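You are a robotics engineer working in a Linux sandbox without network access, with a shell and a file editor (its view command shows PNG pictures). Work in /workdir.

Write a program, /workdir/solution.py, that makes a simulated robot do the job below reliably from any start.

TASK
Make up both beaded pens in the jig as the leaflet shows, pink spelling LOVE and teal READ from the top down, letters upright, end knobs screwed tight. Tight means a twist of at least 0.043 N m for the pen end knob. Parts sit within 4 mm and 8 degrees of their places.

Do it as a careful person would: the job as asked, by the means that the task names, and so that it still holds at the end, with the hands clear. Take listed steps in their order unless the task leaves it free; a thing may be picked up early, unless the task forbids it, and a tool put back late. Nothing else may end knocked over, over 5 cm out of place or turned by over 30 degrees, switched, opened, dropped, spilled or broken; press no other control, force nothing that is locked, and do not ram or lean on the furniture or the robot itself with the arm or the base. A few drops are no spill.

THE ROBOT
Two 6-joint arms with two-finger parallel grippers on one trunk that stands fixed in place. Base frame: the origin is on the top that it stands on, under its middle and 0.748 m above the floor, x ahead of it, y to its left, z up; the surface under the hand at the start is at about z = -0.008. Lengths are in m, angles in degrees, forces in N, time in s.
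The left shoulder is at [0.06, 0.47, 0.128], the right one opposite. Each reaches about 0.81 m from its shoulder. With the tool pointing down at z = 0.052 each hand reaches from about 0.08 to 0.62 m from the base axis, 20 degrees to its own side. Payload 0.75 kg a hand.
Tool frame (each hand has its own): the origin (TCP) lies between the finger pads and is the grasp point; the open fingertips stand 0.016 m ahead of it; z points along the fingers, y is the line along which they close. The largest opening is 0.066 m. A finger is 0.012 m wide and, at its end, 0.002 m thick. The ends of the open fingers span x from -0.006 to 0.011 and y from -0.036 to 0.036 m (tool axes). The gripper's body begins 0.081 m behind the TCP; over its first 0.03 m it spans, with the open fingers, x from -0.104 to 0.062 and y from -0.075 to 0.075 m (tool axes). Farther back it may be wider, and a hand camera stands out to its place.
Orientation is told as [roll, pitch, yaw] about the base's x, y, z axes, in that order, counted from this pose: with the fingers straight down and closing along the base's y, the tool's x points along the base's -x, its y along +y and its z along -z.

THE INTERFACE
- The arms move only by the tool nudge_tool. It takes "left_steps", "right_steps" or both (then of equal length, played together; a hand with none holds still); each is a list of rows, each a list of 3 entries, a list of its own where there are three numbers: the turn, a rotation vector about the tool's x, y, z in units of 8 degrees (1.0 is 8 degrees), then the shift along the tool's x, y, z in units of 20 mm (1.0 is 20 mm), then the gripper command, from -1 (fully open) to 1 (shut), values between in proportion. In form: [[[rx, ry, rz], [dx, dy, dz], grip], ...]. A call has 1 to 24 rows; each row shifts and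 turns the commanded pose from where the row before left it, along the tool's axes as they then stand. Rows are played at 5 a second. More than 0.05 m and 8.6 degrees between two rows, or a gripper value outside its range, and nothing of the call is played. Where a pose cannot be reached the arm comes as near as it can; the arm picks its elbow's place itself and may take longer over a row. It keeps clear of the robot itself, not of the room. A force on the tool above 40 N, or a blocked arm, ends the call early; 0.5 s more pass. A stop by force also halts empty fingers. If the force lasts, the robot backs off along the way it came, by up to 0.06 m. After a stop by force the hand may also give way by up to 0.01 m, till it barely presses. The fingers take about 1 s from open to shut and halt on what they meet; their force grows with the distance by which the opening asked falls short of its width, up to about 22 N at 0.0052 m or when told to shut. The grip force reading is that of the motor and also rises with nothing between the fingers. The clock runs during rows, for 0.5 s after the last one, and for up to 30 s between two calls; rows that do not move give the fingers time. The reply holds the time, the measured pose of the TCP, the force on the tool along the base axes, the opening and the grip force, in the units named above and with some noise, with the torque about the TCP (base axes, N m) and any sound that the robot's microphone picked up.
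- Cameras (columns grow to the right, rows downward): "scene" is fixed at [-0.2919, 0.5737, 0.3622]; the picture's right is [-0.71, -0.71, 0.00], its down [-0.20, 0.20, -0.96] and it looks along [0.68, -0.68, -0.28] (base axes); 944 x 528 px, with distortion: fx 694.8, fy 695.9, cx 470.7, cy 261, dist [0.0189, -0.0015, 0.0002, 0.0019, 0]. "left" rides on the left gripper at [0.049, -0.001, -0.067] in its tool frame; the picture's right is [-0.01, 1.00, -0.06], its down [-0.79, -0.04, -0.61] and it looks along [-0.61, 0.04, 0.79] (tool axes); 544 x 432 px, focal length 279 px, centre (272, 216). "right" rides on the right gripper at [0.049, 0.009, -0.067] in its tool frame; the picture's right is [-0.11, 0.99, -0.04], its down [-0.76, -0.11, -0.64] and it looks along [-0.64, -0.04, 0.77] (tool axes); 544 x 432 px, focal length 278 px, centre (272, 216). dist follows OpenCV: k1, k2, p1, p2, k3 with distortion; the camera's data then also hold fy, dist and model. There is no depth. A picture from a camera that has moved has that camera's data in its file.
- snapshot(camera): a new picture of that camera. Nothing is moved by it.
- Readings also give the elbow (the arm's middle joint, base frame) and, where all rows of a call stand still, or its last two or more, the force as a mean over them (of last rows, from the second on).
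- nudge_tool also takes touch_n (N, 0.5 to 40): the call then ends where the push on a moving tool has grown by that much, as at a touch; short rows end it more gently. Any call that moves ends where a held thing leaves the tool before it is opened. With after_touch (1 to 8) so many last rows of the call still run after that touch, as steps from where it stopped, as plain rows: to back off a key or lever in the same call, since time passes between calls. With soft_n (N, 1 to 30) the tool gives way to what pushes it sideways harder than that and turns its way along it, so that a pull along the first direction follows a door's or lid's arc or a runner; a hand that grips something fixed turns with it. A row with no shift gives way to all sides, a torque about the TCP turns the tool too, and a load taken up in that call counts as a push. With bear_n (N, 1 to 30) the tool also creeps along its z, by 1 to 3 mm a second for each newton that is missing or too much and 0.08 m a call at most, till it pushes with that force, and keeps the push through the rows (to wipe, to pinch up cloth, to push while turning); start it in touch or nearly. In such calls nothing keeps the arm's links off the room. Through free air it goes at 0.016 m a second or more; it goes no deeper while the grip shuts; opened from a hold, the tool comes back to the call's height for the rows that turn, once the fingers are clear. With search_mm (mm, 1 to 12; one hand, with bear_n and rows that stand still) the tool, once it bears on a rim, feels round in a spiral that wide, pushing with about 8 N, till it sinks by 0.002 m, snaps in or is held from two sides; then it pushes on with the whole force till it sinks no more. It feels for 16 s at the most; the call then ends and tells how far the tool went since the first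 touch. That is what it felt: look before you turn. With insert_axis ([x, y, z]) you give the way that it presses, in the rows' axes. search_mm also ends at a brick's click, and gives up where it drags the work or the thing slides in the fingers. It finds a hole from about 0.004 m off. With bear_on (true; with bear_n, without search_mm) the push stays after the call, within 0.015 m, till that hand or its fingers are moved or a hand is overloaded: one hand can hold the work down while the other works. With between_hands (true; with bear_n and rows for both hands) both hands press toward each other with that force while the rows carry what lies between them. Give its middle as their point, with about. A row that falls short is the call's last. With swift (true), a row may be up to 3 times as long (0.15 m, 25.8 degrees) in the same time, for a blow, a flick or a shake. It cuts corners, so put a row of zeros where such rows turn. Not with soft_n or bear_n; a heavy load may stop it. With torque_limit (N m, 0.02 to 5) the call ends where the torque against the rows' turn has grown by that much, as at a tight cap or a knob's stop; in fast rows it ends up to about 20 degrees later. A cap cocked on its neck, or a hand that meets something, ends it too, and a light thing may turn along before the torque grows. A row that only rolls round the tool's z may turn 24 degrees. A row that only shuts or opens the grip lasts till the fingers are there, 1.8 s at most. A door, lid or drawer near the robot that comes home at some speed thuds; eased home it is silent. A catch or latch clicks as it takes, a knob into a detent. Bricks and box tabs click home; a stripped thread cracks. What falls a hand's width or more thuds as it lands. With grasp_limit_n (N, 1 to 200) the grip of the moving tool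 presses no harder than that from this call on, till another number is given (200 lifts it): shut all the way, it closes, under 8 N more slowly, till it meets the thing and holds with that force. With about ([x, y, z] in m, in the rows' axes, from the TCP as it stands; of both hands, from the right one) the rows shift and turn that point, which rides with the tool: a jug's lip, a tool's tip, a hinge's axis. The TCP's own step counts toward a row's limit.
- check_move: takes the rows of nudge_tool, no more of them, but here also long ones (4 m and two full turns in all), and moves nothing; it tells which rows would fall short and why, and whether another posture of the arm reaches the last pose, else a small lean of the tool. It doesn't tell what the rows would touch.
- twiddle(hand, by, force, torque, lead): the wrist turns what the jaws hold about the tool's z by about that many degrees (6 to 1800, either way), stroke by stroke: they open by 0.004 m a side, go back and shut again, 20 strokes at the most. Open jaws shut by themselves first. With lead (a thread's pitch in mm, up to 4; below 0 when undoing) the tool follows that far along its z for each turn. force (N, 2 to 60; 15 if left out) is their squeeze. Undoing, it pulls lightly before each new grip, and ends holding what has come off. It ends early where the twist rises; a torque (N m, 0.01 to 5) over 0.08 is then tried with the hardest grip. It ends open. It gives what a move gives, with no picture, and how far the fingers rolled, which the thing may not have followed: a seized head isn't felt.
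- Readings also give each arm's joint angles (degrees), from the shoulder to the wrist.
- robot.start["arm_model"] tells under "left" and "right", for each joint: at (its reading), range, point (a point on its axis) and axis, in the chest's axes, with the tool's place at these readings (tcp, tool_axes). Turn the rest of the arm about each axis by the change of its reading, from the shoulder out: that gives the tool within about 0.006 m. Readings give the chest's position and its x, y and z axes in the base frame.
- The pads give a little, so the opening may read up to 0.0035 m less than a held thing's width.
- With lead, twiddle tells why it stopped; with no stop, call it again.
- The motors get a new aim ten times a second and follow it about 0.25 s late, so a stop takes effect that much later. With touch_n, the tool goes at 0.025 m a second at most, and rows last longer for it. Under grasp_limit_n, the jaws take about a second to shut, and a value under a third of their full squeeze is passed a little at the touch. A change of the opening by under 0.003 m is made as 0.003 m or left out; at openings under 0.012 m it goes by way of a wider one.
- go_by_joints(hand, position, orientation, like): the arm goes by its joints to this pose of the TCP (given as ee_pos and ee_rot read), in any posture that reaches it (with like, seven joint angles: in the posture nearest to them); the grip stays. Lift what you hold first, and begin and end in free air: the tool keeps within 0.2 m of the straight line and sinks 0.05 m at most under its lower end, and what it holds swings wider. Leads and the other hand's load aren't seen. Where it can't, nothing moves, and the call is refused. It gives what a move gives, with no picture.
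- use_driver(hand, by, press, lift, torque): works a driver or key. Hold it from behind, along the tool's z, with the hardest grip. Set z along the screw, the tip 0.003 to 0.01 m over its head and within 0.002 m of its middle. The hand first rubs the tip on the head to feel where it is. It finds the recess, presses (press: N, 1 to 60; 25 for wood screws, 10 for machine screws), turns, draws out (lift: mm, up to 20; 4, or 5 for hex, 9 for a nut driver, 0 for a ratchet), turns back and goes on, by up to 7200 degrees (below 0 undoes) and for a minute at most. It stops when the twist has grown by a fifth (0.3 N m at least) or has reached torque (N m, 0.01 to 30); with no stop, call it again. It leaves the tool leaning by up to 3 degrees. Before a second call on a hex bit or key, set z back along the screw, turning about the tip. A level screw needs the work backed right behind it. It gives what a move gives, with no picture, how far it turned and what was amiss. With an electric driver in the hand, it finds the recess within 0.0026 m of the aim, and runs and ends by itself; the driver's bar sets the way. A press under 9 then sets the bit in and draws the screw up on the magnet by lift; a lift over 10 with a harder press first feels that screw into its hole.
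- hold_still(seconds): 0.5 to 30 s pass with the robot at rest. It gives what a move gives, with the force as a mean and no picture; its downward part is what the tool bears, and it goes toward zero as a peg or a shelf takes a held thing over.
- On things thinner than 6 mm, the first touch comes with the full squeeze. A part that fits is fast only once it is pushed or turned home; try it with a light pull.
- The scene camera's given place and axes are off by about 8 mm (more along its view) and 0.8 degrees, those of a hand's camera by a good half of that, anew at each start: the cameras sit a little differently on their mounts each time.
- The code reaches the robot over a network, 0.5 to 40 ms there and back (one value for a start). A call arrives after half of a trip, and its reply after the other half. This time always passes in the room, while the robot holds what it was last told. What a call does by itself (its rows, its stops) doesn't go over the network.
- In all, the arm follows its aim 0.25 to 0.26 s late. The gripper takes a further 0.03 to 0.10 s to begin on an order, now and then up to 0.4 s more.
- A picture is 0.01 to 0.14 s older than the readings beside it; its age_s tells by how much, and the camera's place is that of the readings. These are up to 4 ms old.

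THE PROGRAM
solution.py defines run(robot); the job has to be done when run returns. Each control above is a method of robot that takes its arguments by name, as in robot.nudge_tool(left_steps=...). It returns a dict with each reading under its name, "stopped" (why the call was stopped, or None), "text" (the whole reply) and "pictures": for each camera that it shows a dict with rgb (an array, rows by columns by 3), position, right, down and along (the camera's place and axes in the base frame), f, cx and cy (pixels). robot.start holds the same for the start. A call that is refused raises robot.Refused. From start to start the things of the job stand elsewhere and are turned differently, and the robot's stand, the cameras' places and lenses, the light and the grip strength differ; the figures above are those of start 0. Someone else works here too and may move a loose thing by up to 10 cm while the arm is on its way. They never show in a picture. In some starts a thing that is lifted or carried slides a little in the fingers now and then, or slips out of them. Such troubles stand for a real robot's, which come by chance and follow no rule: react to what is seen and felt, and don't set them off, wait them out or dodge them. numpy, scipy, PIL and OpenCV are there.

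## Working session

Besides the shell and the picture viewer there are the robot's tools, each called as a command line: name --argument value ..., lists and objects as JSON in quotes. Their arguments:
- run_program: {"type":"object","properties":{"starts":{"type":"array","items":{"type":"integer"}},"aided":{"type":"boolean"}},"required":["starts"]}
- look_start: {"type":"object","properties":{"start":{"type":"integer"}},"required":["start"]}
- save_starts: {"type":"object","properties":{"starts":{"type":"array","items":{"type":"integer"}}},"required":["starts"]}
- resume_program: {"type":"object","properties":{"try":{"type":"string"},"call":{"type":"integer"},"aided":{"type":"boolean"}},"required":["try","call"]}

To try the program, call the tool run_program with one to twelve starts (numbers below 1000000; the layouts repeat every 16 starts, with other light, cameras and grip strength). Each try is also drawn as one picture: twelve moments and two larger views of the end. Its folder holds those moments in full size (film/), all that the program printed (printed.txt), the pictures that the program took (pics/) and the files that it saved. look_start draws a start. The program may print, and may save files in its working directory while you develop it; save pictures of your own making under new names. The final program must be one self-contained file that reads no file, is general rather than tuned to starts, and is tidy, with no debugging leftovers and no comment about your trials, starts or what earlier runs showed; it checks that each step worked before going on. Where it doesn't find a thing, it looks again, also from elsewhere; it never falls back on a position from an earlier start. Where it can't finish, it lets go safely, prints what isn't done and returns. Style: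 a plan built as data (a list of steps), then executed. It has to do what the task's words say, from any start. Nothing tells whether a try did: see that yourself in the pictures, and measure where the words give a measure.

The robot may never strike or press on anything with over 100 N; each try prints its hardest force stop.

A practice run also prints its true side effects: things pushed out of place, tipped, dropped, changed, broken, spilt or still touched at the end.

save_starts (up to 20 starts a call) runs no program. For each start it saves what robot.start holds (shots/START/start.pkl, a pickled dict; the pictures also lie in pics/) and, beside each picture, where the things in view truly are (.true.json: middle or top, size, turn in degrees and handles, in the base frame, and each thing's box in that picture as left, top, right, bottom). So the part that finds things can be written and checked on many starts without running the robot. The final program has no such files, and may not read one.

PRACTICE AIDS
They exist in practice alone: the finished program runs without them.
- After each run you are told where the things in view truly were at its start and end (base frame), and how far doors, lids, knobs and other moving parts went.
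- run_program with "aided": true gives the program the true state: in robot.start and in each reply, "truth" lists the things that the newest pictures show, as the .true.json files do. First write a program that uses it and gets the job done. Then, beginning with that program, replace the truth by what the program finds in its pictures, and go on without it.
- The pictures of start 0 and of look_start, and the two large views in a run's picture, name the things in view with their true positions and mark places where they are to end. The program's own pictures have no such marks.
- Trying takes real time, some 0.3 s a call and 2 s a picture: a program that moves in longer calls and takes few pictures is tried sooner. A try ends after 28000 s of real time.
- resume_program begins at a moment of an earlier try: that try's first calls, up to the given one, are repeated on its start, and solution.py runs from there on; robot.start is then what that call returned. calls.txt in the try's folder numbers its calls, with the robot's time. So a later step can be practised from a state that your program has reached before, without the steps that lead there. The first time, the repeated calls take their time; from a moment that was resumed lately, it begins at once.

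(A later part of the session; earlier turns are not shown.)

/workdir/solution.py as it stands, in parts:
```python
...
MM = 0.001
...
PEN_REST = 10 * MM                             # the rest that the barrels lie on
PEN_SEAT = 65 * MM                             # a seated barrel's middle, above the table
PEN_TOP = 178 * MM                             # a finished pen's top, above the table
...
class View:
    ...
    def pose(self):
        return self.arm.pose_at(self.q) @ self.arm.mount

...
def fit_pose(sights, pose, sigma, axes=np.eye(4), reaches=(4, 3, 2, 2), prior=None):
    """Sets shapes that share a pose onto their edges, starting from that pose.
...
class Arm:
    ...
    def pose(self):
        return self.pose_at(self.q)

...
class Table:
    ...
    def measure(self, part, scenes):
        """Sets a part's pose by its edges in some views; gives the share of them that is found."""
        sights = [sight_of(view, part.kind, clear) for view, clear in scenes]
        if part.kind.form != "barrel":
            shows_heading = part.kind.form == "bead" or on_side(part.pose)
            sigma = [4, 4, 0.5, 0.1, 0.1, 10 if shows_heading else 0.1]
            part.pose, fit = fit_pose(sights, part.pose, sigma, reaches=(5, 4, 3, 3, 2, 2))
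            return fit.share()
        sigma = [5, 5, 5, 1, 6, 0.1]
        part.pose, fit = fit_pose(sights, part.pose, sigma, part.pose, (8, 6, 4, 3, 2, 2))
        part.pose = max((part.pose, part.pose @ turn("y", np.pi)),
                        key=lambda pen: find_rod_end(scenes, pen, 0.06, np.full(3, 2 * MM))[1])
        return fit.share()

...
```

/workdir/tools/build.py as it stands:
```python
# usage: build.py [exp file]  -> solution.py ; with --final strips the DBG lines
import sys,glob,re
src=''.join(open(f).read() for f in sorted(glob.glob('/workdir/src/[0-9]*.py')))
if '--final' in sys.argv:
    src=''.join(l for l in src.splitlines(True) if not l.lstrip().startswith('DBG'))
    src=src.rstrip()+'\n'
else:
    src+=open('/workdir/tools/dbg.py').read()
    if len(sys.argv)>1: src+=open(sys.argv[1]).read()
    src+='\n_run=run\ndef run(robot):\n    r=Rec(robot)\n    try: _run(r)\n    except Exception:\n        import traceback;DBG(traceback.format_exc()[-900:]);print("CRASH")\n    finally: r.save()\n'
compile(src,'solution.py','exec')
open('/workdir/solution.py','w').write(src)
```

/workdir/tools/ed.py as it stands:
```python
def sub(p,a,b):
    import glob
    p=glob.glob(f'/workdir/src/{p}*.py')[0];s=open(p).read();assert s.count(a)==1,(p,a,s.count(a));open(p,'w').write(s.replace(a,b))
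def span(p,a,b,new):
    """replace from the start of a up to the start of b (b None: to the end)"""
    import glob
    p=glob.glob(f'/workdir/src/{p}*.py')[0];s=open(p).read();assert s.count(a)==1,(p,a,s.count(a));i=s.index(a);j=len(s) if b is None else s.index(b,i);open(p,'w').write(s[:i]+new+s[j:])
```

```bash
cd /workdir && cat src/70_hands.py
```

```text
# ---------------------------------------------------------------- taking and holding

GAP = 0.026            # the opening with which a part is taken and left
FLATS = 11.75 * MM     # a smaller opening holds a barrel by its flats, not by its corners
EASY = 12              # the strain up to which a hold is used without looking for another way
SAME_GRASP = np.repeat([8 * MM, 20 * DEG], 3)
LEANS = {"bead": (25, 35, 15, 42, 5, -15, -30), "knob": (15, 25, 5, 35, 42, -15, -30),
         "barrel": (-30, -36, -20, -10, 5)}
# Opening and offset along the pads (mm), skew and sideways cant (degrees), and what a pinch costs.
PINCHES = [(26, 0, 0, 0, 0), (21, 0, 0, 0, 2), (21, 2.5, 0, 0, 4), (21, -2.5, 0, 0, 4),
           (23, 0, 15, 0, 6), (23, 0, -15, 0, 6)]
ROUGH_PINCHES = [(21 + min(abs(skew), 30) / 6 + abs(cant) / 8, 0, skew, cant,
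                  4 + (abs(skew) + abs(cant)) / 7)
                 for skew in (0, 15, -15, 30, -30, 45) for cant in (0, 15, -15, 28, -28)]
ROUGH_PINCHES += [(22, offset, 0, 0, 3) for offset in (12, -12, 24)]


def grasps(part, rough):
    """Ways to pinch a resting part: tool pose, the part's pose once pinched, opening and cost."""
    form, size = part.kind.form, norm(part.pose[:3, 2])
    along = heading_of(part.pose[:, 2 if on_side(part.pose) else 0])
    step = {"bead": 90, "knob": 30, "barrel": 360}[form]
    if on_side(part.pose):
        step = max(step, 180) // (1 + rough)
    point = part.place - 2 * MM * EZ * (form != "bead")
    for opening, offset, skew, cant, cost in PINCHES + ROUGH_PINCHES * rough:
        if (skew and form != "bead") or (abs(offset) > 5 and form != "barrel"):
            continue
        aligned = shift(part.place) @ turn("z", skew * DEG) @ shift(-part.place) @ part.pose
        for rank, lean in enumerate(LEANS[form]):
            for heading in along + DEG * (skew + np.arange(0, 360, step)):
                tool = (shift(point) @ turn("z", heading) @ turn("x", cant * DEG)
                        @ hand_pose(offset * MM * EX, 0, lean * DEG))
                yield tool, part.pose if rough else aligned, opening * MM * size, cost + 0.4 * rank


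@dataclass
class Target:
    """Where a part is to go."""
    goals: object           # gives the part's possible poses there for its pose in the hand
    rise: float             # the height from which it is lowered
    pen: str = None         # the pen that the fingers then straddle
    rough: bool = False     # whether any pinch will do, however the part sits in it


@dataclass
class Hold:
    """A part in a hand (or to be taken by it), with the pose at which it is to be left."""
    arm: Arm
    part: Part
    opening: float
    grasp: np.ndarray       # the tool's pose in the resting part's frame
    in_hand: np.ndarray     # the part's pose in the tool's frame
    target: Target
    goal: np.ndarray
    strain: float
    lodges: float = -np.inf     # below this height the part is on a rod or in a socket
    by_flats: bool = False      # whether a barrel has rolled off its corners in the fingers

    @property
    def pose(self):
        return self.arm.pose @ self.in_hand

    @property
    def firm(self):
        return 9 * MM < self.arm.width < (22 if self.target.rough else 18) * MM

    def tool_for(self, pose, rise=0.0):
        return shift(rise * EZ) @ pose @ inv(self.in_hand)


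class Hands:
    """Chooses an arm and a grasp for a part, takes it and keeps an eye on it."""

    def __init__(self, bench, table):
        self.bench, self.table, self.hold = bench, table, None
        self.failed_grasps = []

    def strain(self, arm, poses, things, opening=GAP, astride=None):
        """How awkward these tool poses are for an arm; infinite where one can't be taken."""
        postures = []
        for pose in poses:
            postures.append(arm.joints_for(pose))
            if joint_room(postures[-1]) < 1 * DEG:
                return np.inf
        room = self.bench.room(arm, np.array(postures), -2 * MM, things, opening, astride).min()
        if room < -1 * MM:
            return np.inf
        stretch = max(60 * DEG - min(q[2] for q in postures), 0)
        return (8 * MM / (room + 1.5 * MM) + 20 * DEG / min(map(joint_room, postures))
                + 6 * stretch + abs(postures[0][3]) + 0.3 * abs(postures[0][5]))

    def strain_at(self, arm, tool, target, things=None):
        """The strain of coming down to a tool pose at a target and drawing back from it."""
        poses = [shift(target.rise * EZ) @ tool, tool, tool @ shift(-target.rise * EZ)]
        return self.strain(arm, poses, things, GAP, target.pen)

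    def easiest_goal(self, arm, in_hand, target, things):
        """The strain and pose of the best way for a part so held to come down on a target."""
        choices = [(self.strain_at(arm, goal @ inv(in_hand), target, things), goal)
                   for goal in target.goals(in_hand)]
        return min([(np.inf, None)] + choices, key=lambda choice: choice[0])

    def choose(self, part, target, limit=np.inf):
        """The easiest hold that brings a part to a target, or None."""
        things, best = self.table.things(part, target.rough), None
        for grasp, arm in itertools.product(grasps(part, target.rough), self.bench.arms):
            tool, pinched, opening, cost = grasp
            if cost < limit:
                cost += 5 * sum(norm(pose_error(tool, failed) / SAME_GRASP) < 1
                                for failed in self.failed_grasps)
                way_in = [tool @ shift(-back * EZ) for back in (0, 0.012, 0.025, 0.05)]
                cost += self.strain(arm, way_in + [shift(0.012 * EZ) @ tool], things, opening)
            if cost < limit:
                in_hand = inv(tool) @ pinched
                strain, goal = self.easiest_goal(arm, in_hand, target, things)
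                if cost + strain < limit:
                    limit = cost + strain
                    best = Hold(arm, part, opening, inv(part.pose) @ tool, in_hand, target, goal,
                                limit)
        return best

    def put_down_at(self, spot, part):
        """The target of leaving a part at a spot: upright, or on its side if it is upside down."""
        wanted = 90 * DEG * (part.kind.form == "barrel" or tilt_of(part.pose) > 135 * DEG)

        def goals(in_hand):
            lean = min(DEG * np.arange(-34, 45, 2), key=lambda lean: abs(
                tilt_of(hand_pose(spot, 0, lean) @ in_hand) - wanted))
            for heading in DEG * np.arange(0, 360, 30):
                pose = hand_pose(spot, heading, lean) @ in_hand
                pose[2, 3] += spot[2] - carry(pose, part.kind.shape.corners)[:, 2].min()
                if abs(tilt_of(pose) - wanted) < 17 * DEG and self.table.has_room(part, pose):
                    yield pose

        return Target(goals, 0.04)

    def moved_to(self, spot, part):
        """The target of leaving a part at a spot the way up that it is."""
        goals = turn("z", DEG * np.arange(0, 360, 30)) @ part.pose
        goals[:, :3, 3] = spot - (part.kind.shape.corners @ part.pose[2, :3]).min() * EZ
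        return Target(lambda in_hand: goals, 0.04, rough=True)

    def can_lift(self, part, limit, rough=False):
        where_it_is = Target(lambda in_hand: [part.pose], 0.012, rough=rough)
        return self.choose(part, where_it_is, limit) is not None

    def choose_relay(self, part, target, limit=np.inf):
        """A hold that moves a part to a spot from where it can go to its target, or None."""
        fallback, spots = None, list(itertools.islice(self.table.free_spots(), 25))
        for spot in spots * self.can_lift(part, min(2 * limit, 25)):
            hold = self.choose(part, self.put_down_at(spot, part), limit)
            if hold:
                heading = heading_of(hold.tool_for(hold.goal)[:, 1])
                upright = lying(part.kind, spot, heading, 0, spot[2], self.bench.size)
                left = Part(part.kind, hold.goal if on_side(hold.goal) else upright, 1)
                if self.choose(left, target, EASY):
                    return hold
            fallback = fallback or hold
        for spot in spots * (not fallback and self.can_lift(part, 2 * limit, rough=True)):
            fallback = fallback or self.choose(part, self.moved_to(spot, part), limit)
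        return fallback

    def take(self, hold):
        """Closes in on a part, looking as it goes, and lifts it."""
        arm, part = hold.arm, hold.part
        DBG("take", part.kind, arm.hand, hold.opening, arm.joints_for(part.pose @ hold.grasp) / DEG, arm.joints_for(hold.tool_for(hold.goal)) / DEG, hold.strain)
        self.failed_grasps.append(part.pose @ hold.grasp)
        self.bench.go(arm, part.pose @ hold.grasp @ shift(-0.05 * EZ), hold.opening)
        scenes = []
        for back in (0.022, 0):
            view, clear = self.table.scene(arm.look(), part.place)
            if showing([(view, clear)], part.kind, part.pose):
                mark, pose = judge(view, part.kind, [part.pose], clear, 8 * MM)
                if mark < 0.45:
                    raise Trouble(f"the {part.kind} is no longer where it was")
                part.pose = pose
                scenes.append((view, clear))
                self.table.measure(part, scenes)
                DBG("  close in", mark, part.place)
            tool = part.pose @ hold.grasp @ shift(-back * EZ)
            arm.slide(tool @ shift(-3 * MM * EZ))
            arm.settle(tool, *((1.5 * MM, 3 * MM) if back else (0.8 * MM, 1 * MM)))
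        self.hold = hold
        arm.grip(0, grasp_limit_n=200)
        hold.in_hand = inv(arm.pose) @ tool @ hold.in_hand
        hold.in_hand[1, 3] = 0
        self.table.parts.remove(part)
        arm.load = np.c_[part.balls(hold.in_hand)]
        self.feel(hold)
        arm.slide(shift(0.012 * EZ) @ arm.pose, 0.008)
        arm.slide(arm.pose @ shift(-0.045 * EZ))
        self.watch(hold, fresh=True)
        self.failed_grasps.pop()

    def feel(self, hold):
        if not hold.firm:
            raise Trouble(f"the {hold.part.kind} is not in the fingers")
        hold.part.pose = hold.pose

    def watch(self, hold, view=None, fresh=False):
        """Measures how the part sits in the fingers now; tells whether it has slid."""
        self.feel(hold)
        if hold.target.rough:
            return False
        arm, kind = hold.arm, hold.part.kind
        if kind.form == "barrel" and hold.by_flats != (arm.width < FLATS * self.bench.size):
            hold.in_hand, hold.by_flats = hold.in_hand @ turn("z", 30 * DEG), not hold.by_flats
            DBG("  watch ROLLED", arm.width / MM)
            self.aim_anew(hold)
            return True
        view = view or arm.look()
        clear, before, tool = view.clear(), hold.pose, arm.pose
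        pivot = frame(before[:3, 3], before[:3, 2], np.cross(tool[:3, 1], before[:3, 2]))
        sway, least = (2, 2.0) if kind.form == "barrel" else (0.1, 1.4)

        def fitted(swing, within=8 * MM):
            guess = pivot @ turn("y", swing * DEG) @ inv(pivot) @ before
            _, guess = match_part(view, kind, [guess], clear, within, level=False)
            found, fit = fit_pose([sight_of(view, kind, clear)], guess, [1, 0.5, 1, sway, 5, 0.01],
                                  pivot, (6, 4, 3, 2, 2), before)
            return fit.share() - 0.1 * bool(swing), found

        fits = [fitted(0)]
        if fits[0][0] < 0.65:
            fits += [fitted(0, 0), *map(fitted, (-8, 8, -18, 18, -30, 30))]
        share, pose = max(fits, key=lambda fit: fit[0])
        ends = np.outer(np.percentile(kind.shape.corners[:, 2], (0, 100)), EZ)
        moved = norm(view.pixels(carry(pose, ends)) - view.pixels(carry(before, ends)), axis=1)
        slid = moved.max() > least
        DBG("  watch", "SLID" * int(slid), arm.width / MM, share, hold.in_hand[:3, 3] / MM, moved, tool[:3, :3].T @ pose_error(pose, before)[:3] / MM, tool[:3, :3].T @ pose_error(pose, before)[3:] / DEG) if slid or fresh or share < 0.6 else 0
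        if share > 0.35 and (slid or fresh):
            hold.in_hand = inv(tool) @ pose
        if hold.target.pen and share < 0.35:
            raise Trouble(f"the {kind} sits badly in the fingers")
        if not arm.reaches(hold.tool_for(hold.goal, hold.target.rise)):
            self.aim_anew(hold)
        return slid

    def aim_anew(self, hold):
        """Picks the goal that suits a part after it has moved in the fingers."""
        _, hold.goal = self.easiest_goal(hold.arm, hold.in_hand, hold.target, self.table.things())
        if hold.goal is None:
            raise Trouble(f"the {hold.part.kind} has turned too far in the fingers")

    def lower(self, hold, goal, stride, push=6):
        """Lowers the part to a pose, or till it bears on something."""
        arm, start = hold.arm, hold.pose[:3, 3] - goal[:3, 3]
        free, slack = arm.force[2], np.r_[0.4 * MM, 0.4 * MM, 1 * MM, np.full(3, 1 * DEG)]
        DBG; trace = []
        for _ in range(6 + int(2 * start[2] / stride)):
            short = hold.pose[2, 3] - goal[2, 3]
            DBG; trace.append(f"{short / MM:.1f}/{norm(hold.pose[:2, 3] - goal[:2, 3] - start[:2] * short / start[2]) / MM:.1f}/{arm.force[2] - free:.0f}")
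            if short < 0.6 * MM or arm.force[2] - free > push:
                break
            share_left = max(short - stride, 0) / start[2]
            arm.correct(hold.tool_for(shift(start * share_left) @ goal), slack)
        DBG("  lower", *trace)
        self.feel(hold)

    def let_go(self, hold):
        self.hold, hold.arm.load = None, hold.arm.load[:0]
        hold.arm.grip(GAP)

    def release(self, hold, back):
        self.let_go(hold)
        hold.arm.slide(hold.arm.pose @ shift(-back * EZ), 0.01)

    def put_down(self, hold):
        """Leaves the held part on the table at its goal."""
        self.bench.go(hold.arm, hold.tool_for(hold.goal, 0.04))
        self.watch(hold)
        hold.arm.slide(hold.tool_for(hold.goal, 6 * MM), 0.01)
        self.lower(hold, hold.goal, 2 * MM)
        self.table.parts.append(hold.part)
        self.release(hold, 0.05)

    def relay(self, part, target, limit=np.inf):
        """Moves a part to a handier spot; tells whether that could be done within a strain."""
        hold = self.choose_relay(part, target, limit)
        if hold:
            self.take(hold)
            self.put_down(hold)
        return hold is not None

    def fetch(self, kind, target):
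        """Takes a part so that it can go to a target, first moving it if that is easier."""
        for relays_left in reversed(range(5)):
            part = self.table.find(kind, lambda part: self.choose(part, target, EASY) is None)
            hold = self.choose(part, target)
            strain = hold.strain if hold else np.inf
            if strain < EASY or not (relays_left and self.relay(part, target, strain - 5)):
                break
        if not hold:
            raise Trouble(f"no hand gets at the {kind} the right way")
        self.take(hold)
        return hold

    def recover(self):
        """Frees the working arm and lays down what it holds, or notes where that has fallen."""
        hold, bench = self.hold, self.bench
        if hold and not (hold.firm and hold.pose[2, 3] > hold.lodges):
            self.let_go(hold)
            hold.part.pose = lying(hold.part.kind, hold.pose[:3, 3], 0, 0, bench.level, bench.size)
            self.table.doubtful.insert(0, hold.part)
        for arm in bench.arms:
            bench.back_off(arm)
        if self.hold:
            for leave, spot in itertools.product((self.put_down_at, self.moved_to),
                                                 self.table.free_spots()):
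                target = leave(spot, hold.part)
                _, goal = self.easiest_goal(hold.arm, hold.in_hand, target, self.table.things())
                if goal is not None:
                    hold.target, hold.goal, hold.lodges = target, goal, -np.inf
                    return self.put_down(hold)
            raise Trouble(f"there is no room to lay the {hold.part.kind} down")
```

```bash
cd /workdir && cat src/80_job.py
```

```text
# ---------------------------------------------------------------- the steps of the job

@dataclass(frozen=True)
class Step:
    action: str
    kind: Kind = None
    pen: str = None
    height: float = None    # of the part's middle above the table when it is in place, nominal

    def __str__(self):
        what = {"survey": "table", "square": "beads"}.get(self.action, self.kind)
        return f"{self.action} the {what}" + (f" ({self.pen} pen)" if self.pen else "")


WORDS = {"pink": [("red", "L"), ("orange", "O"), ("purple", "V"), ("white", "E")],
         "teal": [("blue", "R"), ("white", "E"), ("yellow", "A"), ("green", "D")]}
STACK = PEN_SEAT + COLLAR_END
BARRELS = [Step("seat", Kind("barrel", pen), pen, PEN_SEAT) for pen in WORDS]
BEADS = [Step("thread", Kind("bead", *WORDS[pen][3 - row]), pen, STACK + (row + 0.5) * BEAD_EDGE)
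         for row in range(4) for pen in WORDS]
KNOBS = [Step("start", Kind("knob", "gold"), pen, STACK + 4 * BEAD_EDGE + KNOB_HEIGHT / 2)
         for pen in WORDS]
PARTS = BARRELS + BEADS + KNOBS
PLAN = ([Step("survey")]
        + [replace(step, action="free") for step in BEADS + KNOBS]
        + BARRELS + BEADS
        + [replace(step, action=action) for step in KNOBS for action in ("start", "tighten")]
        + [replace(step, action="square") for step in BARRELS]
        + [replace(step, action="centre") for step in KNOBS])

TIGHT = 0.043          # N m
SUNK = 2.8 * MM        # a part that comes this far below a rod's end is surely on the rod
WIDE_GAP = 0.03        # the opening that passes beads however they are turned
SOCKET_PLAY = 6 * DEG  # how far tightening turns a pen clockwise in its socket
SQUARE = 6.5 * DEG     # how far a bead may be left turned against the jig
CENTRED = 2.3 * MM     # how far from its socket's axis a finished pen's knob may be left
ATTEMPTS = 6


class Job:
    """Carries out the steps; each action raises Trouble unless its result has been checked."""

    def __init__(self, robot):
        self.bench = Bench(robot)
        self.table = Table(self.bench, [step.kind for step in PARTS])
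        self.hands = Hands(self.bench, self.table)
        self.begun = set()

    def carry_out(self, step):
        """Tries a step till it has worked; tells whether it has."""
        fetches = step.action in ("seat", "thread", "start")
        action = self.fit if fetches else getattr(self, step.action)
        for _ in range(ATTEMPTS):
            try:
                self.hands.recover()
                action(step)
                return True
            except MISHAPS as trouble:
                print(f"{step}: {trouble}")
                DBG("TROUBLE", step, trouble)
        return False

    def on_axis(self, pen, height):
        """The upright pose on a socket's axis, at a nominal height above the table."""
        return self.bench.jig @ shift([0, SOCKET_Y[pen], height])

    def ways_to_sit(self, step):
        return self.on_axis(step.pen, step.height) @ turn("z", DEG * np.arange(0, 90, 15))

    def target(self, step):
        turns, rise = {"barrel": (6, 0.06), "bead": (4, PEN_SEAT + ROD_END - step.height + 0.024),
                       "knob": (12, 0.025)}[step.kind.form]
        headings = np.arange(turns) * 2 * np.pi / turns
        goals = self.on_axis(step.pen, step.height) @ turn("z", headings)
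        return Target(lambda in_hand: goals, rise, step.pen)

    def survey(self, step):
        self.table.survey(self.bench.calibrate())

    def free(self, step):
        """Moves a part out of a place where no hand would get at it well once the pens stand."""
        def boxed_in(part, limit):
            tops, self.bench.tops = self.bench.tops, dict.fromkeys(SOCKET_Y, PEN_TOP)
            self.bench.open_places.append(part.place.copy())
            stuck = self.bench.jig_gap(part.place) < 0.13 and not self.hands.can_lift(part, limit)
            self.bench.tops = tops
            self.bench.open_places.pop()
            return stuck

        def handiness(part):
            return not boxed_in(part, EASY), not boxed_in(part, 7)

        if any(part.kind == step.kind and boxed_in(part, 7) for part in self.table.parts):
            part = self.table.find(step.kind, handiness)
            if boxed_in(part, EASY):
                self.hands.relay(part, self.target(step))

    def fit(self, step):
        """Fetches a step's part and brings it to its place, unless it already got there."""
        self.table.kinds = [later.kind for later in PARTS[PARTS.index(step):]]
        if step not in self.begun or not self.in_place(step):
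            hold = self.hands.fetch(step.kind, self.target(step))
            self.begun.add(step)
            getattr(self, step.action)(hold, step)
            if not self.in_place(step):
                raise Trouble("it is not seen in its place")

    def seat(self, hold, step):
        hands, bench = self.hands, self.bench
        bench.tops[step.pen] = SOCKET_TOP
        for _ in range(3):
            bench.go(hold.arm, hold.tool_for(hold.goal, 0.06))
            if not hands.watch(hold):
                break
        goal = hold.goal
        for rise in (0.05, 0.03):
            hold.arm.slide(hold.tool_for(goal, rise), 0.008)
            hands.watch(hold, hold.arm.settle(hold.tool_for(goal, rise), 1 * MM))
            if hold.goal is not goal:
                raise Trouble("it has turned in the fingers")
        hold.lodges = goal[2, 3] + 17 * MM
        hands.lower(hold, shift(5 * MM * EZ) @ goal, 5 * MM)
        if hold.pose[2, 3] > hold.lodges:
            raise Trouble("it does not go into its socket")
        hands.release(hold, 0.06)

    def sight_rod(self, hold, pen, length):
        """Finds the end of a standing pen's rod from three places, with a part in the hand."""
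        arm, seated = hold.arm, self.on_axis(pen, PEN_SEAT)
        above = carry(seated, ROD_END * EZ) + 0.028 * EZ
        working = hold.tool_for(hold.goal, above[2] - hold.goal[2, 3])
        leaning = [hand_pose(above, arm.bearing(above) + aside * DEG, 40 * DEG)
                   for aside in (0, -30, 30)]
        for pose in [working] * int(working[2, 0] < -0.2) + leaning:
            places = [pose @ shift(aside * EY) for aside in (-0.035, 0.035, 0)]
            if all(self.bench.can_be(arm, place, 1 * MM) for place in places):
                break
        else:
            raise Trouble(f"no place from which to see the {pen} rod")
        scenes = []
        self.bench.go(arm, places[0])
        for place in places:
            arm.slide(place)
            view = arm.look()
            self.hands.watch(hold, view)
            scenes.append((view, view.clear([carry(hold.pose, hold.part.kind.shape.corners)])))
        end, mark = find_rod_end(scenes, seated, length, MM * np.array([8, 8, 1.5]))
        DBG("  rod", (end - carry(seated, ROD_END * EZ)) / MM, mark)
        if mark < 0.3:
            raise Trouble(f"the end of the {pen} rod is not seen")
        return end

    def has_caught(self, hold, pen):
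        """Tries a knob with a light pull; a pen that comes up with it is set back in its socket."""
        arm, resting = hold.arm, hold.pose
        hold.lodges = np.inf
        for _ in range(4):
            if (hold.pose - resting)[2, 3] < 10 * MM:
                arm.slide(hold.tool_for(resting, 13 * MM), 0.004)
        view = arm.look()
        clear = view.clear([carry(hold.pose, KNOB.corners)])
        top = [bead for bead in BEADS if bead.pen == pen][-1]
        down, up = (match_part(view, top.kind, shift(rise * EZ) @ self.ways_to_sit(top), clear,
                               2 * MM, level=False)[0] for rise in (0, (hold.pose - resting)[2, 3]))
        DBG("  pull", (hold.pose - resting)[:3, 3] / MM, down, up)
        if down > up + 0.1:
            hold.lodges = -np.inf
            return False
        self.hands.lower(hold, shift(-1 * MM * EZ) @ resting, 3 * MM, 5)
        return True

    def put_on_rod(self, hold, step, depth):
        """Lowers a held part over the end of a rod, by so much or till it bears there."""
        hands, arm = self.hands, hold.arm
        foot = -step.kind.shape.corners[:, 2].min()
        bare_rod = PEN_SEAT + ROD_END - step.height + foot
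        for _ in range(4):
            end = self.sight_rod(hold, step.pen, min(bare_rod - 4 * MM, 0.025))
            touching = shift(end + self.bench.size * foot * EZ - hold.goal[:3, 3]) @ hold.goal
            self.bench.go(arm, hold.tool_for(touching, 18 * MM))
            hands.watch(hold)
            arm.slide(hold.tool_for(touching, 6 * MM), 0.008)
            for _ in range(3):
                view = arm.settle(hold.tool_for(touching, 2.5 * MM), 0.4 * MM, 1 * MM)
                if not hands.watch(hold, view):
                    break
            hold.lodges = touching[2, 3] - 1 * MM
            hands.lower(hold, shift(-depth * EZ) @ touching, 2 * MM, 5)
            hands.watch(hold)
            sunk = touching[2, 3] - hold.pose[2, 3]
            if sunk > SUNK or (step in KNOBS and self.has_caught(hold, step.pen)):
                return
            DBG("  MISSED", (touching - hold.pose)[2, 3] / MM)
            arm.slide(shift(0.02 * EZ) @ arm.pose, 0.008)
        raise Trouble("it does not go onto the rod")

    def thread(self, hold, step):
        self.put_on_rod(hold, step, 7 * MM)
        self.hands.lower(hold, shift(1 * MM * EZ) @ hold.goal, 6 * MM)
        self.hands.release(hold, hold.target.rise)

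    def start(self, hold, step):
        self.put_on_rod(hold, step, 6 * MM)
        hold.arm.follow(self.stroke(hold.arm, hold.arm.pose, step)[1][:24], 0.008)
        self.hands.release(hold, 0.03)

    def views_of(self, step):
        """Scenes of a step's place from different sides, taken as they are asked for."""
        bench, place, rays = self.bench, self.on_axis(step.pen, step.height)[:3, 3], []
        bench.tops[step.pen] = PEN_TOP
        sockets = [carry(self.on_axis(pen, 0), SOCKET_HULL) for pen in SOCKET_Y]
        arms = sorted(bench.arms, key=lambda arm: -abs(arm.q - REST_JOINTS).max())
        for arm, distance, lean, aside in itertools.product(
                arms, (0.16, 0.2, 0.25), (35, 45, 25), (0, -30, 30, -60, 60)):
            outlook = arm.aimed_at(place, distance, arm.bearing(place) + aside * DEG, lean * DEG)
            ray = outlook[:3, :3] @ GAZE
            line_of_sight = place - np.outer(np.arange(0.03, distance, 0.005), ray)
            if (len(rays) < 5 and all(angle_between(ray, other) > 20 * DEG for other in rays)
                    and bench.can_be(arm, outlook, 8 * MM, opening=0.05)
                    and bench.jig_gap(line_of_sight, step.pen).min() > 6 * MM):
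                bench.go(arm, outlook, 0.05)
                view = arm.look()
                rays.append(ray)
                yield view, view.clear(sockets)

    def in_place(self, step):
        """Whether a step's part is seen on its pen or in its socket."""
        poses = self.ways_to_sit(step)
        for view, clear in self.views_of(step):
            mark, seen = match_part(view, step.kind, poses, clear, 6 * MM, level=False)
            legible = step.kind.form != "bead" or reading([(view, clear)], step.kind, seen) > 0.74
            DBG("  check", mark, legible, (seen - poses[0])[:3, 3] / MM)
            if mark > 0.52 and legible:
                return True
        return False

    def stroke(self, arm, tool, step):
        """The postures before and after a tool pose of the longest clockwise turn about a pen."""
        axis = shift(self.on_axis(step.pen, 0)[:3, 3])
        halves = []
        for way in (1, -1):
            halves.append([arm.joints_for(tool)])
            for angle in way * DEG * np.arange(7, 360, 7):
                q = arm.joints_for(axis @ turn("z", angle) @ inv(axis) @ tool)
                if (joint_room(q) < 4 * DEG or q[2] < 45 * DEG
                        or abs(q - halves[-1][-1]).max() > 30 * DEG
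                        or self.bench.room(arm, q, opening=GAP, astride=step.pen) < 8 * MM):
                    break
                halves[-1].append(q)
        return halves[0][::-1], halves[1][1:]

    def wind(self, arm, path, squeeze=None):
        """Makes a stroke and comes back with open fingers; gives the twists felt on the way."""
        arm.settle(arm.pose_at(path[0]), 1 * MM, 1 * MM)
        if squeeze:
            arm.grip(0, grasp_limit_n=squeeze)
        twists = []
        for stretch in np.array_split(path[1:], len(path) // 2):
            with suppress(Slipped):
                arm.follow(stretch)
            twists.append(arm.twist)
        missing = arm.width < KNOB_RADIUS
        DBG("  wind", squeeze, np.mean(twists[1:]), *[round(100 * t) for t in twists], arm.force, (carry(arm.pose, TIPS) - carry(arm.pose_at(path[-1]), TIPS)) / MM)
        arm.grip(GAP)
        arm.follow(path[::-1])
        if missing:
            raise Trouble("it is not between the fingers")
        return twists[1:]

    def tighten(self, step):
        """Turns the knob till the fingers, whose squeeze is limited, slip on it at enough twist."""
        if step in self.begun:
            self.fit(replace(step, action="start"))
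        self.begun.add(step)
        tips, ways = self.on_axis(step.pen, step.height - 1.5 * MM)[:3, 3], []
        for arm, lean in itertools.product(self.bench.arms, (0, 8, 15, 22, 29, 36)):
            path = sum(self.stroke(arm, hand_pose(tips, arm.bearing(tips), lean * DEG), step), [])
            ways.append((len(path) - 0.2 * lean, arm, path))
        _, arm, path = max(ways, key=lambda way: way[0])
        DBG("  strokes", arm.hand, _, len(path))
        if len(path) < 6:
            raise Trouble("no hand can turn it")
        half = len(path) // 2
        self.bench.go(arm, arm.pose_at(path[half]) @ shift(-0.025 * EZ), GAP)
        arm.slide(arm.pose_at(path[half]), 0.008)
        arm.follow(path[half::-1])
        idle, twists = [], []
        while len(idle) < 20:
            idle += self.wind(arm, path)
        while len(twists) < 14 or np.mean(twists[-14:]) - np.mean(idle) < 1.25 * TIGHT:
            if len(twists) > 260:
                raise Trouble("it does not get tight")
            twists += self.wind(arm, path, 20 if len(twists) < 200 else 24)
        arm.follow(path[:half + 1])
        arm.slide(arm.pose @ shift(-0.025 * EZ), 0.01)

    def pinch(self, arm, tools):
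        """Squares a threaded bead to the first tool pose; tells whether one pinch did that.

        A bead that jams on its corners is taken in the second pose and turned clockwise.
        """
        for tool in (tools[0], *[tools[1]] * 4):
            arm.slide(tool, 0.008)
            arm.settle(tool, 0.7 * MM, 1 * MM)
            arm.grip(0, grasp_limit_n=200)
            jammed = arm.width > 1.05 * BEAD_EDGE * self.bench.size
            DBG("  pinch", arm.width / MM / self.bench.size, arm.force, yaws(self.bench, arm))
            if tool is tools[1]:
                with suppress(Slipped):
                    arm.slide(tools[0], 0.008)
            arm.grip(WIDE_GAP)
            if not jammed:
                return tool is tools[0]
        raise Trouble("a bead does not turn")

    def square(self, step):
        """Pinches a pen's beads from the bottom up till they feel square, and then looks."""
        beads = [bead for bead in BEADS if bead.pen == step.pen]
        rows = [self.on_axis(step.pen, bead.height - 4 * MM)[:3, 3] for bead in beads]
        ways = []
        for arm, lean, side in itertools.product(self.bench.arms, (35, 45, 25, 15), range(4)):
            heading = heading_of(self.bench.jig[:, 0]) + side * 90 * DEG - SOCKET_PLAY / 3
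            tools = [[hand_pose(row, heading + swing * DEG, lean * DEG) for swing in (0, 25)]
                     for row in rows]
            away = tools[-1][0] @ shift(-0.04 * EZ)
            strain = self.hands.strain(arm, sum(tools, [away]), None, WIDE_GAP, step.pen)
            ways.append((strain + 0.1 * abs(lean - 38), arm, tools, away))
        strain, arm, tools, away = min(ways, key=lambda way: way[0])
        DBG("  square", arm.hand, strain)
        if strain == np.inf:
            raise Trouble("no hand gets at them")
        self.bench.go(arm, away, WIDE_GAP)
        arm.slide(tools[-1][0], 0.008)
        rounds = []
        while rounds[-2:] != [True, True] and len(rounds) < 8:
            rounds.append(all([self.pinch(arm, pair) for pair in tools]))
        arm.slide(away, 0.008)
        DBG("  squared", yaws(self.bench, arm))
        scenes = list(itertools.islice(self.views_of(beads[-1]), 4))
        skews = [skew_of(scenes, bead.kind, self.on_axis(step.pen, bead.height)) for bead in beads]
        DBG("  skews", np.array(skews) / DEG, len(scenes))
        if np.abs(skews).max() > SQUARE:
            raise Trouble("they are not all square yet")

    def off_axis(self, step):
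        """The level offset of a step's part from its socket's axis, seen from three sides."""
        place, sights, guesses = self.on_axis(step.pen, step.height), [], []
        for view, clear in itertools.islice(self.views_of(step), 3):
            sights.append(sight_of(view, step.kind, clear))
            guesses.append(match_part(view, step.kind, [place], clear, 6 * MM, level=False)[1])
        fits = [fit_pose(sights, guess, [4, 4, 1, 0.5, 0.5, 0.01], prior=place)
                for guess in guesses]
        pose, fit = max(fits, key=lambda fit: fit[1].share())
        DBG("  off axis", (pose - place)[:3, 3] / MM, len(sights), *[f.share() for _, f in fits], true_knob(self.bench, step.pen))
        if fit.share() < 0.4:
            raise Trouble("it is not seen in its place")
        return (pose - place)[:3, 3] * [1, 1, 0]

    def centre(self, step):
        """Stands a pen upright in its socket's play, between fingers that just clear its knob."""
        offset = self.off_axis(step)
        if norm(offset) < CENTRED:
            return
        tips, ways = self.on_axis(step.pen, step.height - 3 * MM)[:3, 3], []
        for arm, lean, heading in itertools.product(self.bench.arms, (0, 15, 30, 42),
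                                                    range(0, 360, 15)):
            tool = hand_pose(tips, heading * DEG, lean * DEG)
            away = tool @ shift(-0.03 * EZ)
            strain = self.hands.strain(arm, [tool, away], None, WIDE_GAP, step.pen)
            ways.append((strain - 30 * abs(unit(offset) @ tool[:3, 1]), arm, tool, away))
        strain, arm, tool, away = min(ways, key=lambda way: way[0])
        DBG("  centre", arm.hand, strain, abs(unit(offset) @ tool[:3, 1]), tilt_of(tool) / DEG)
        if strain == np.inf:
            raise Trouble("no hand gets at it")
        self.bench.go(arm, away, WIDE_GAP)
        arm.slide(tool, 0.008)
        arm.settle(tool, 0.4 * MM, 1 * MM)
        for clearance in (5 * MM, 0.8 * MM):
            arm.grip(2 * KNOB_RADIUS * self.bench.size + clearance)
        arm.grip(WIDE_GAP)
        arm.slide(away, 0.008)
        if norm(self.off_axis(step)) > CENTRED:
            raise Trouble("the pen still leans")

    def withdraw(self):
        """Lays down what is still held and takes both hands clear, as far as that can be done."""
        rests = [partial(self.bench.rest, arm) for arm in self.bench.arms]
        for move in [self.hands.recover, *rests]:
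            try:
                move()
            except MISHAPS as trouble:
                print(f"While withdrawing: {trouble}.")


def run(robot):
    job, to_do = Job(robot), list(PLAN)
    for step in PLAN:
        DBG("STEP", PLAN.index(step), step); save_job(job, PLAN.index(step))
        if job.carry_out(step) or step.action == "free":
            to_do.remove(step)
        elif step.action not in ("square", "centre"):
            break
    job.withdraw()
    for step in to_do:
        print(f"Not done: {step}")
```

```bash
cd /workdir && python - <<'E'
exec(open('/workdir/tools/ed.py').read())
sub('65','''        part.pose, fit = fit_pose(sights, part.pose, sigma, part.pose, (8, 6, 4, 3, 2, 2))
''','''        part.pose, fit = fit_pose(sights, part.pose, sigma, part.pose, (8, 6, 4, 3, 2, 2))
        part.pose[2, 3] = max(part.pose[2, 3], self.bench.level + self.bench.size * PEN_FLAT)
''')
sub('20','''PEN_SEAT = 65 * MM ''','''PEN_FLAT = 6.5 * MM                            # the middle of a barrel that lies on the table
PEN_SEAT = 65 * MM ''')
E
python tools/build.py --final && grep -c DBG solution.py; awk 'length>100' solution.py | wc -l; python -m pyflakes solution.py 2>&1 | head; python -c "import ast;ast.parse(open('solution.py').read())"; md5sum solution.py; cp -r src old/src_048; sed -n 1,40p solution.py; grep -n "open(\|pickle\|truth\|np.load\|imread\|imwrite" solution.py
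```

```text
0
0
python3.13: No module named pyflakes
377d47861de48b956528fb2cac7c445d  solution.py
"""Makes up two beaded pens in their jig.

The hand cameras are first set against the fingers and the jig, which tells where the
soft arms truly are. A plan of steps (barrels, beads, knobs) is then carried out; each
step looks for its part, watches it in the fingers and checks its own result.
"""
import itertools
from contextlib import suppress
from dataclasses import dataclass, replace
from functools import lru_cache, partial

import cv2
import numpy as np
from numpy.linalg import inv, norm
from scipy.ndimage import binary_erosion, binary_fill_holes, gaussian_filter1d
from scipy.optimize import least_squares
from scipy.spatial.transform import Rotation

MM = 0.001
DEG = np.pi / 180
EX, EY, EZ = np.eye(3)


class Trouble(Exception):
    """Something did not work; the step in hand may be tried again."""


class Slipped(Trouble):
    """A move ended early because the fingers lost their hold."""


MISHAPS = (Trouble, ValueError, cv2.error)     # a fit to a poor picture may fail in its sums


# ---------------------------------------------------------------- geometry

def unit(v):
    return v / np.maximum(norm(v, axis=-1, keepdims=True), 1e-12)
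```

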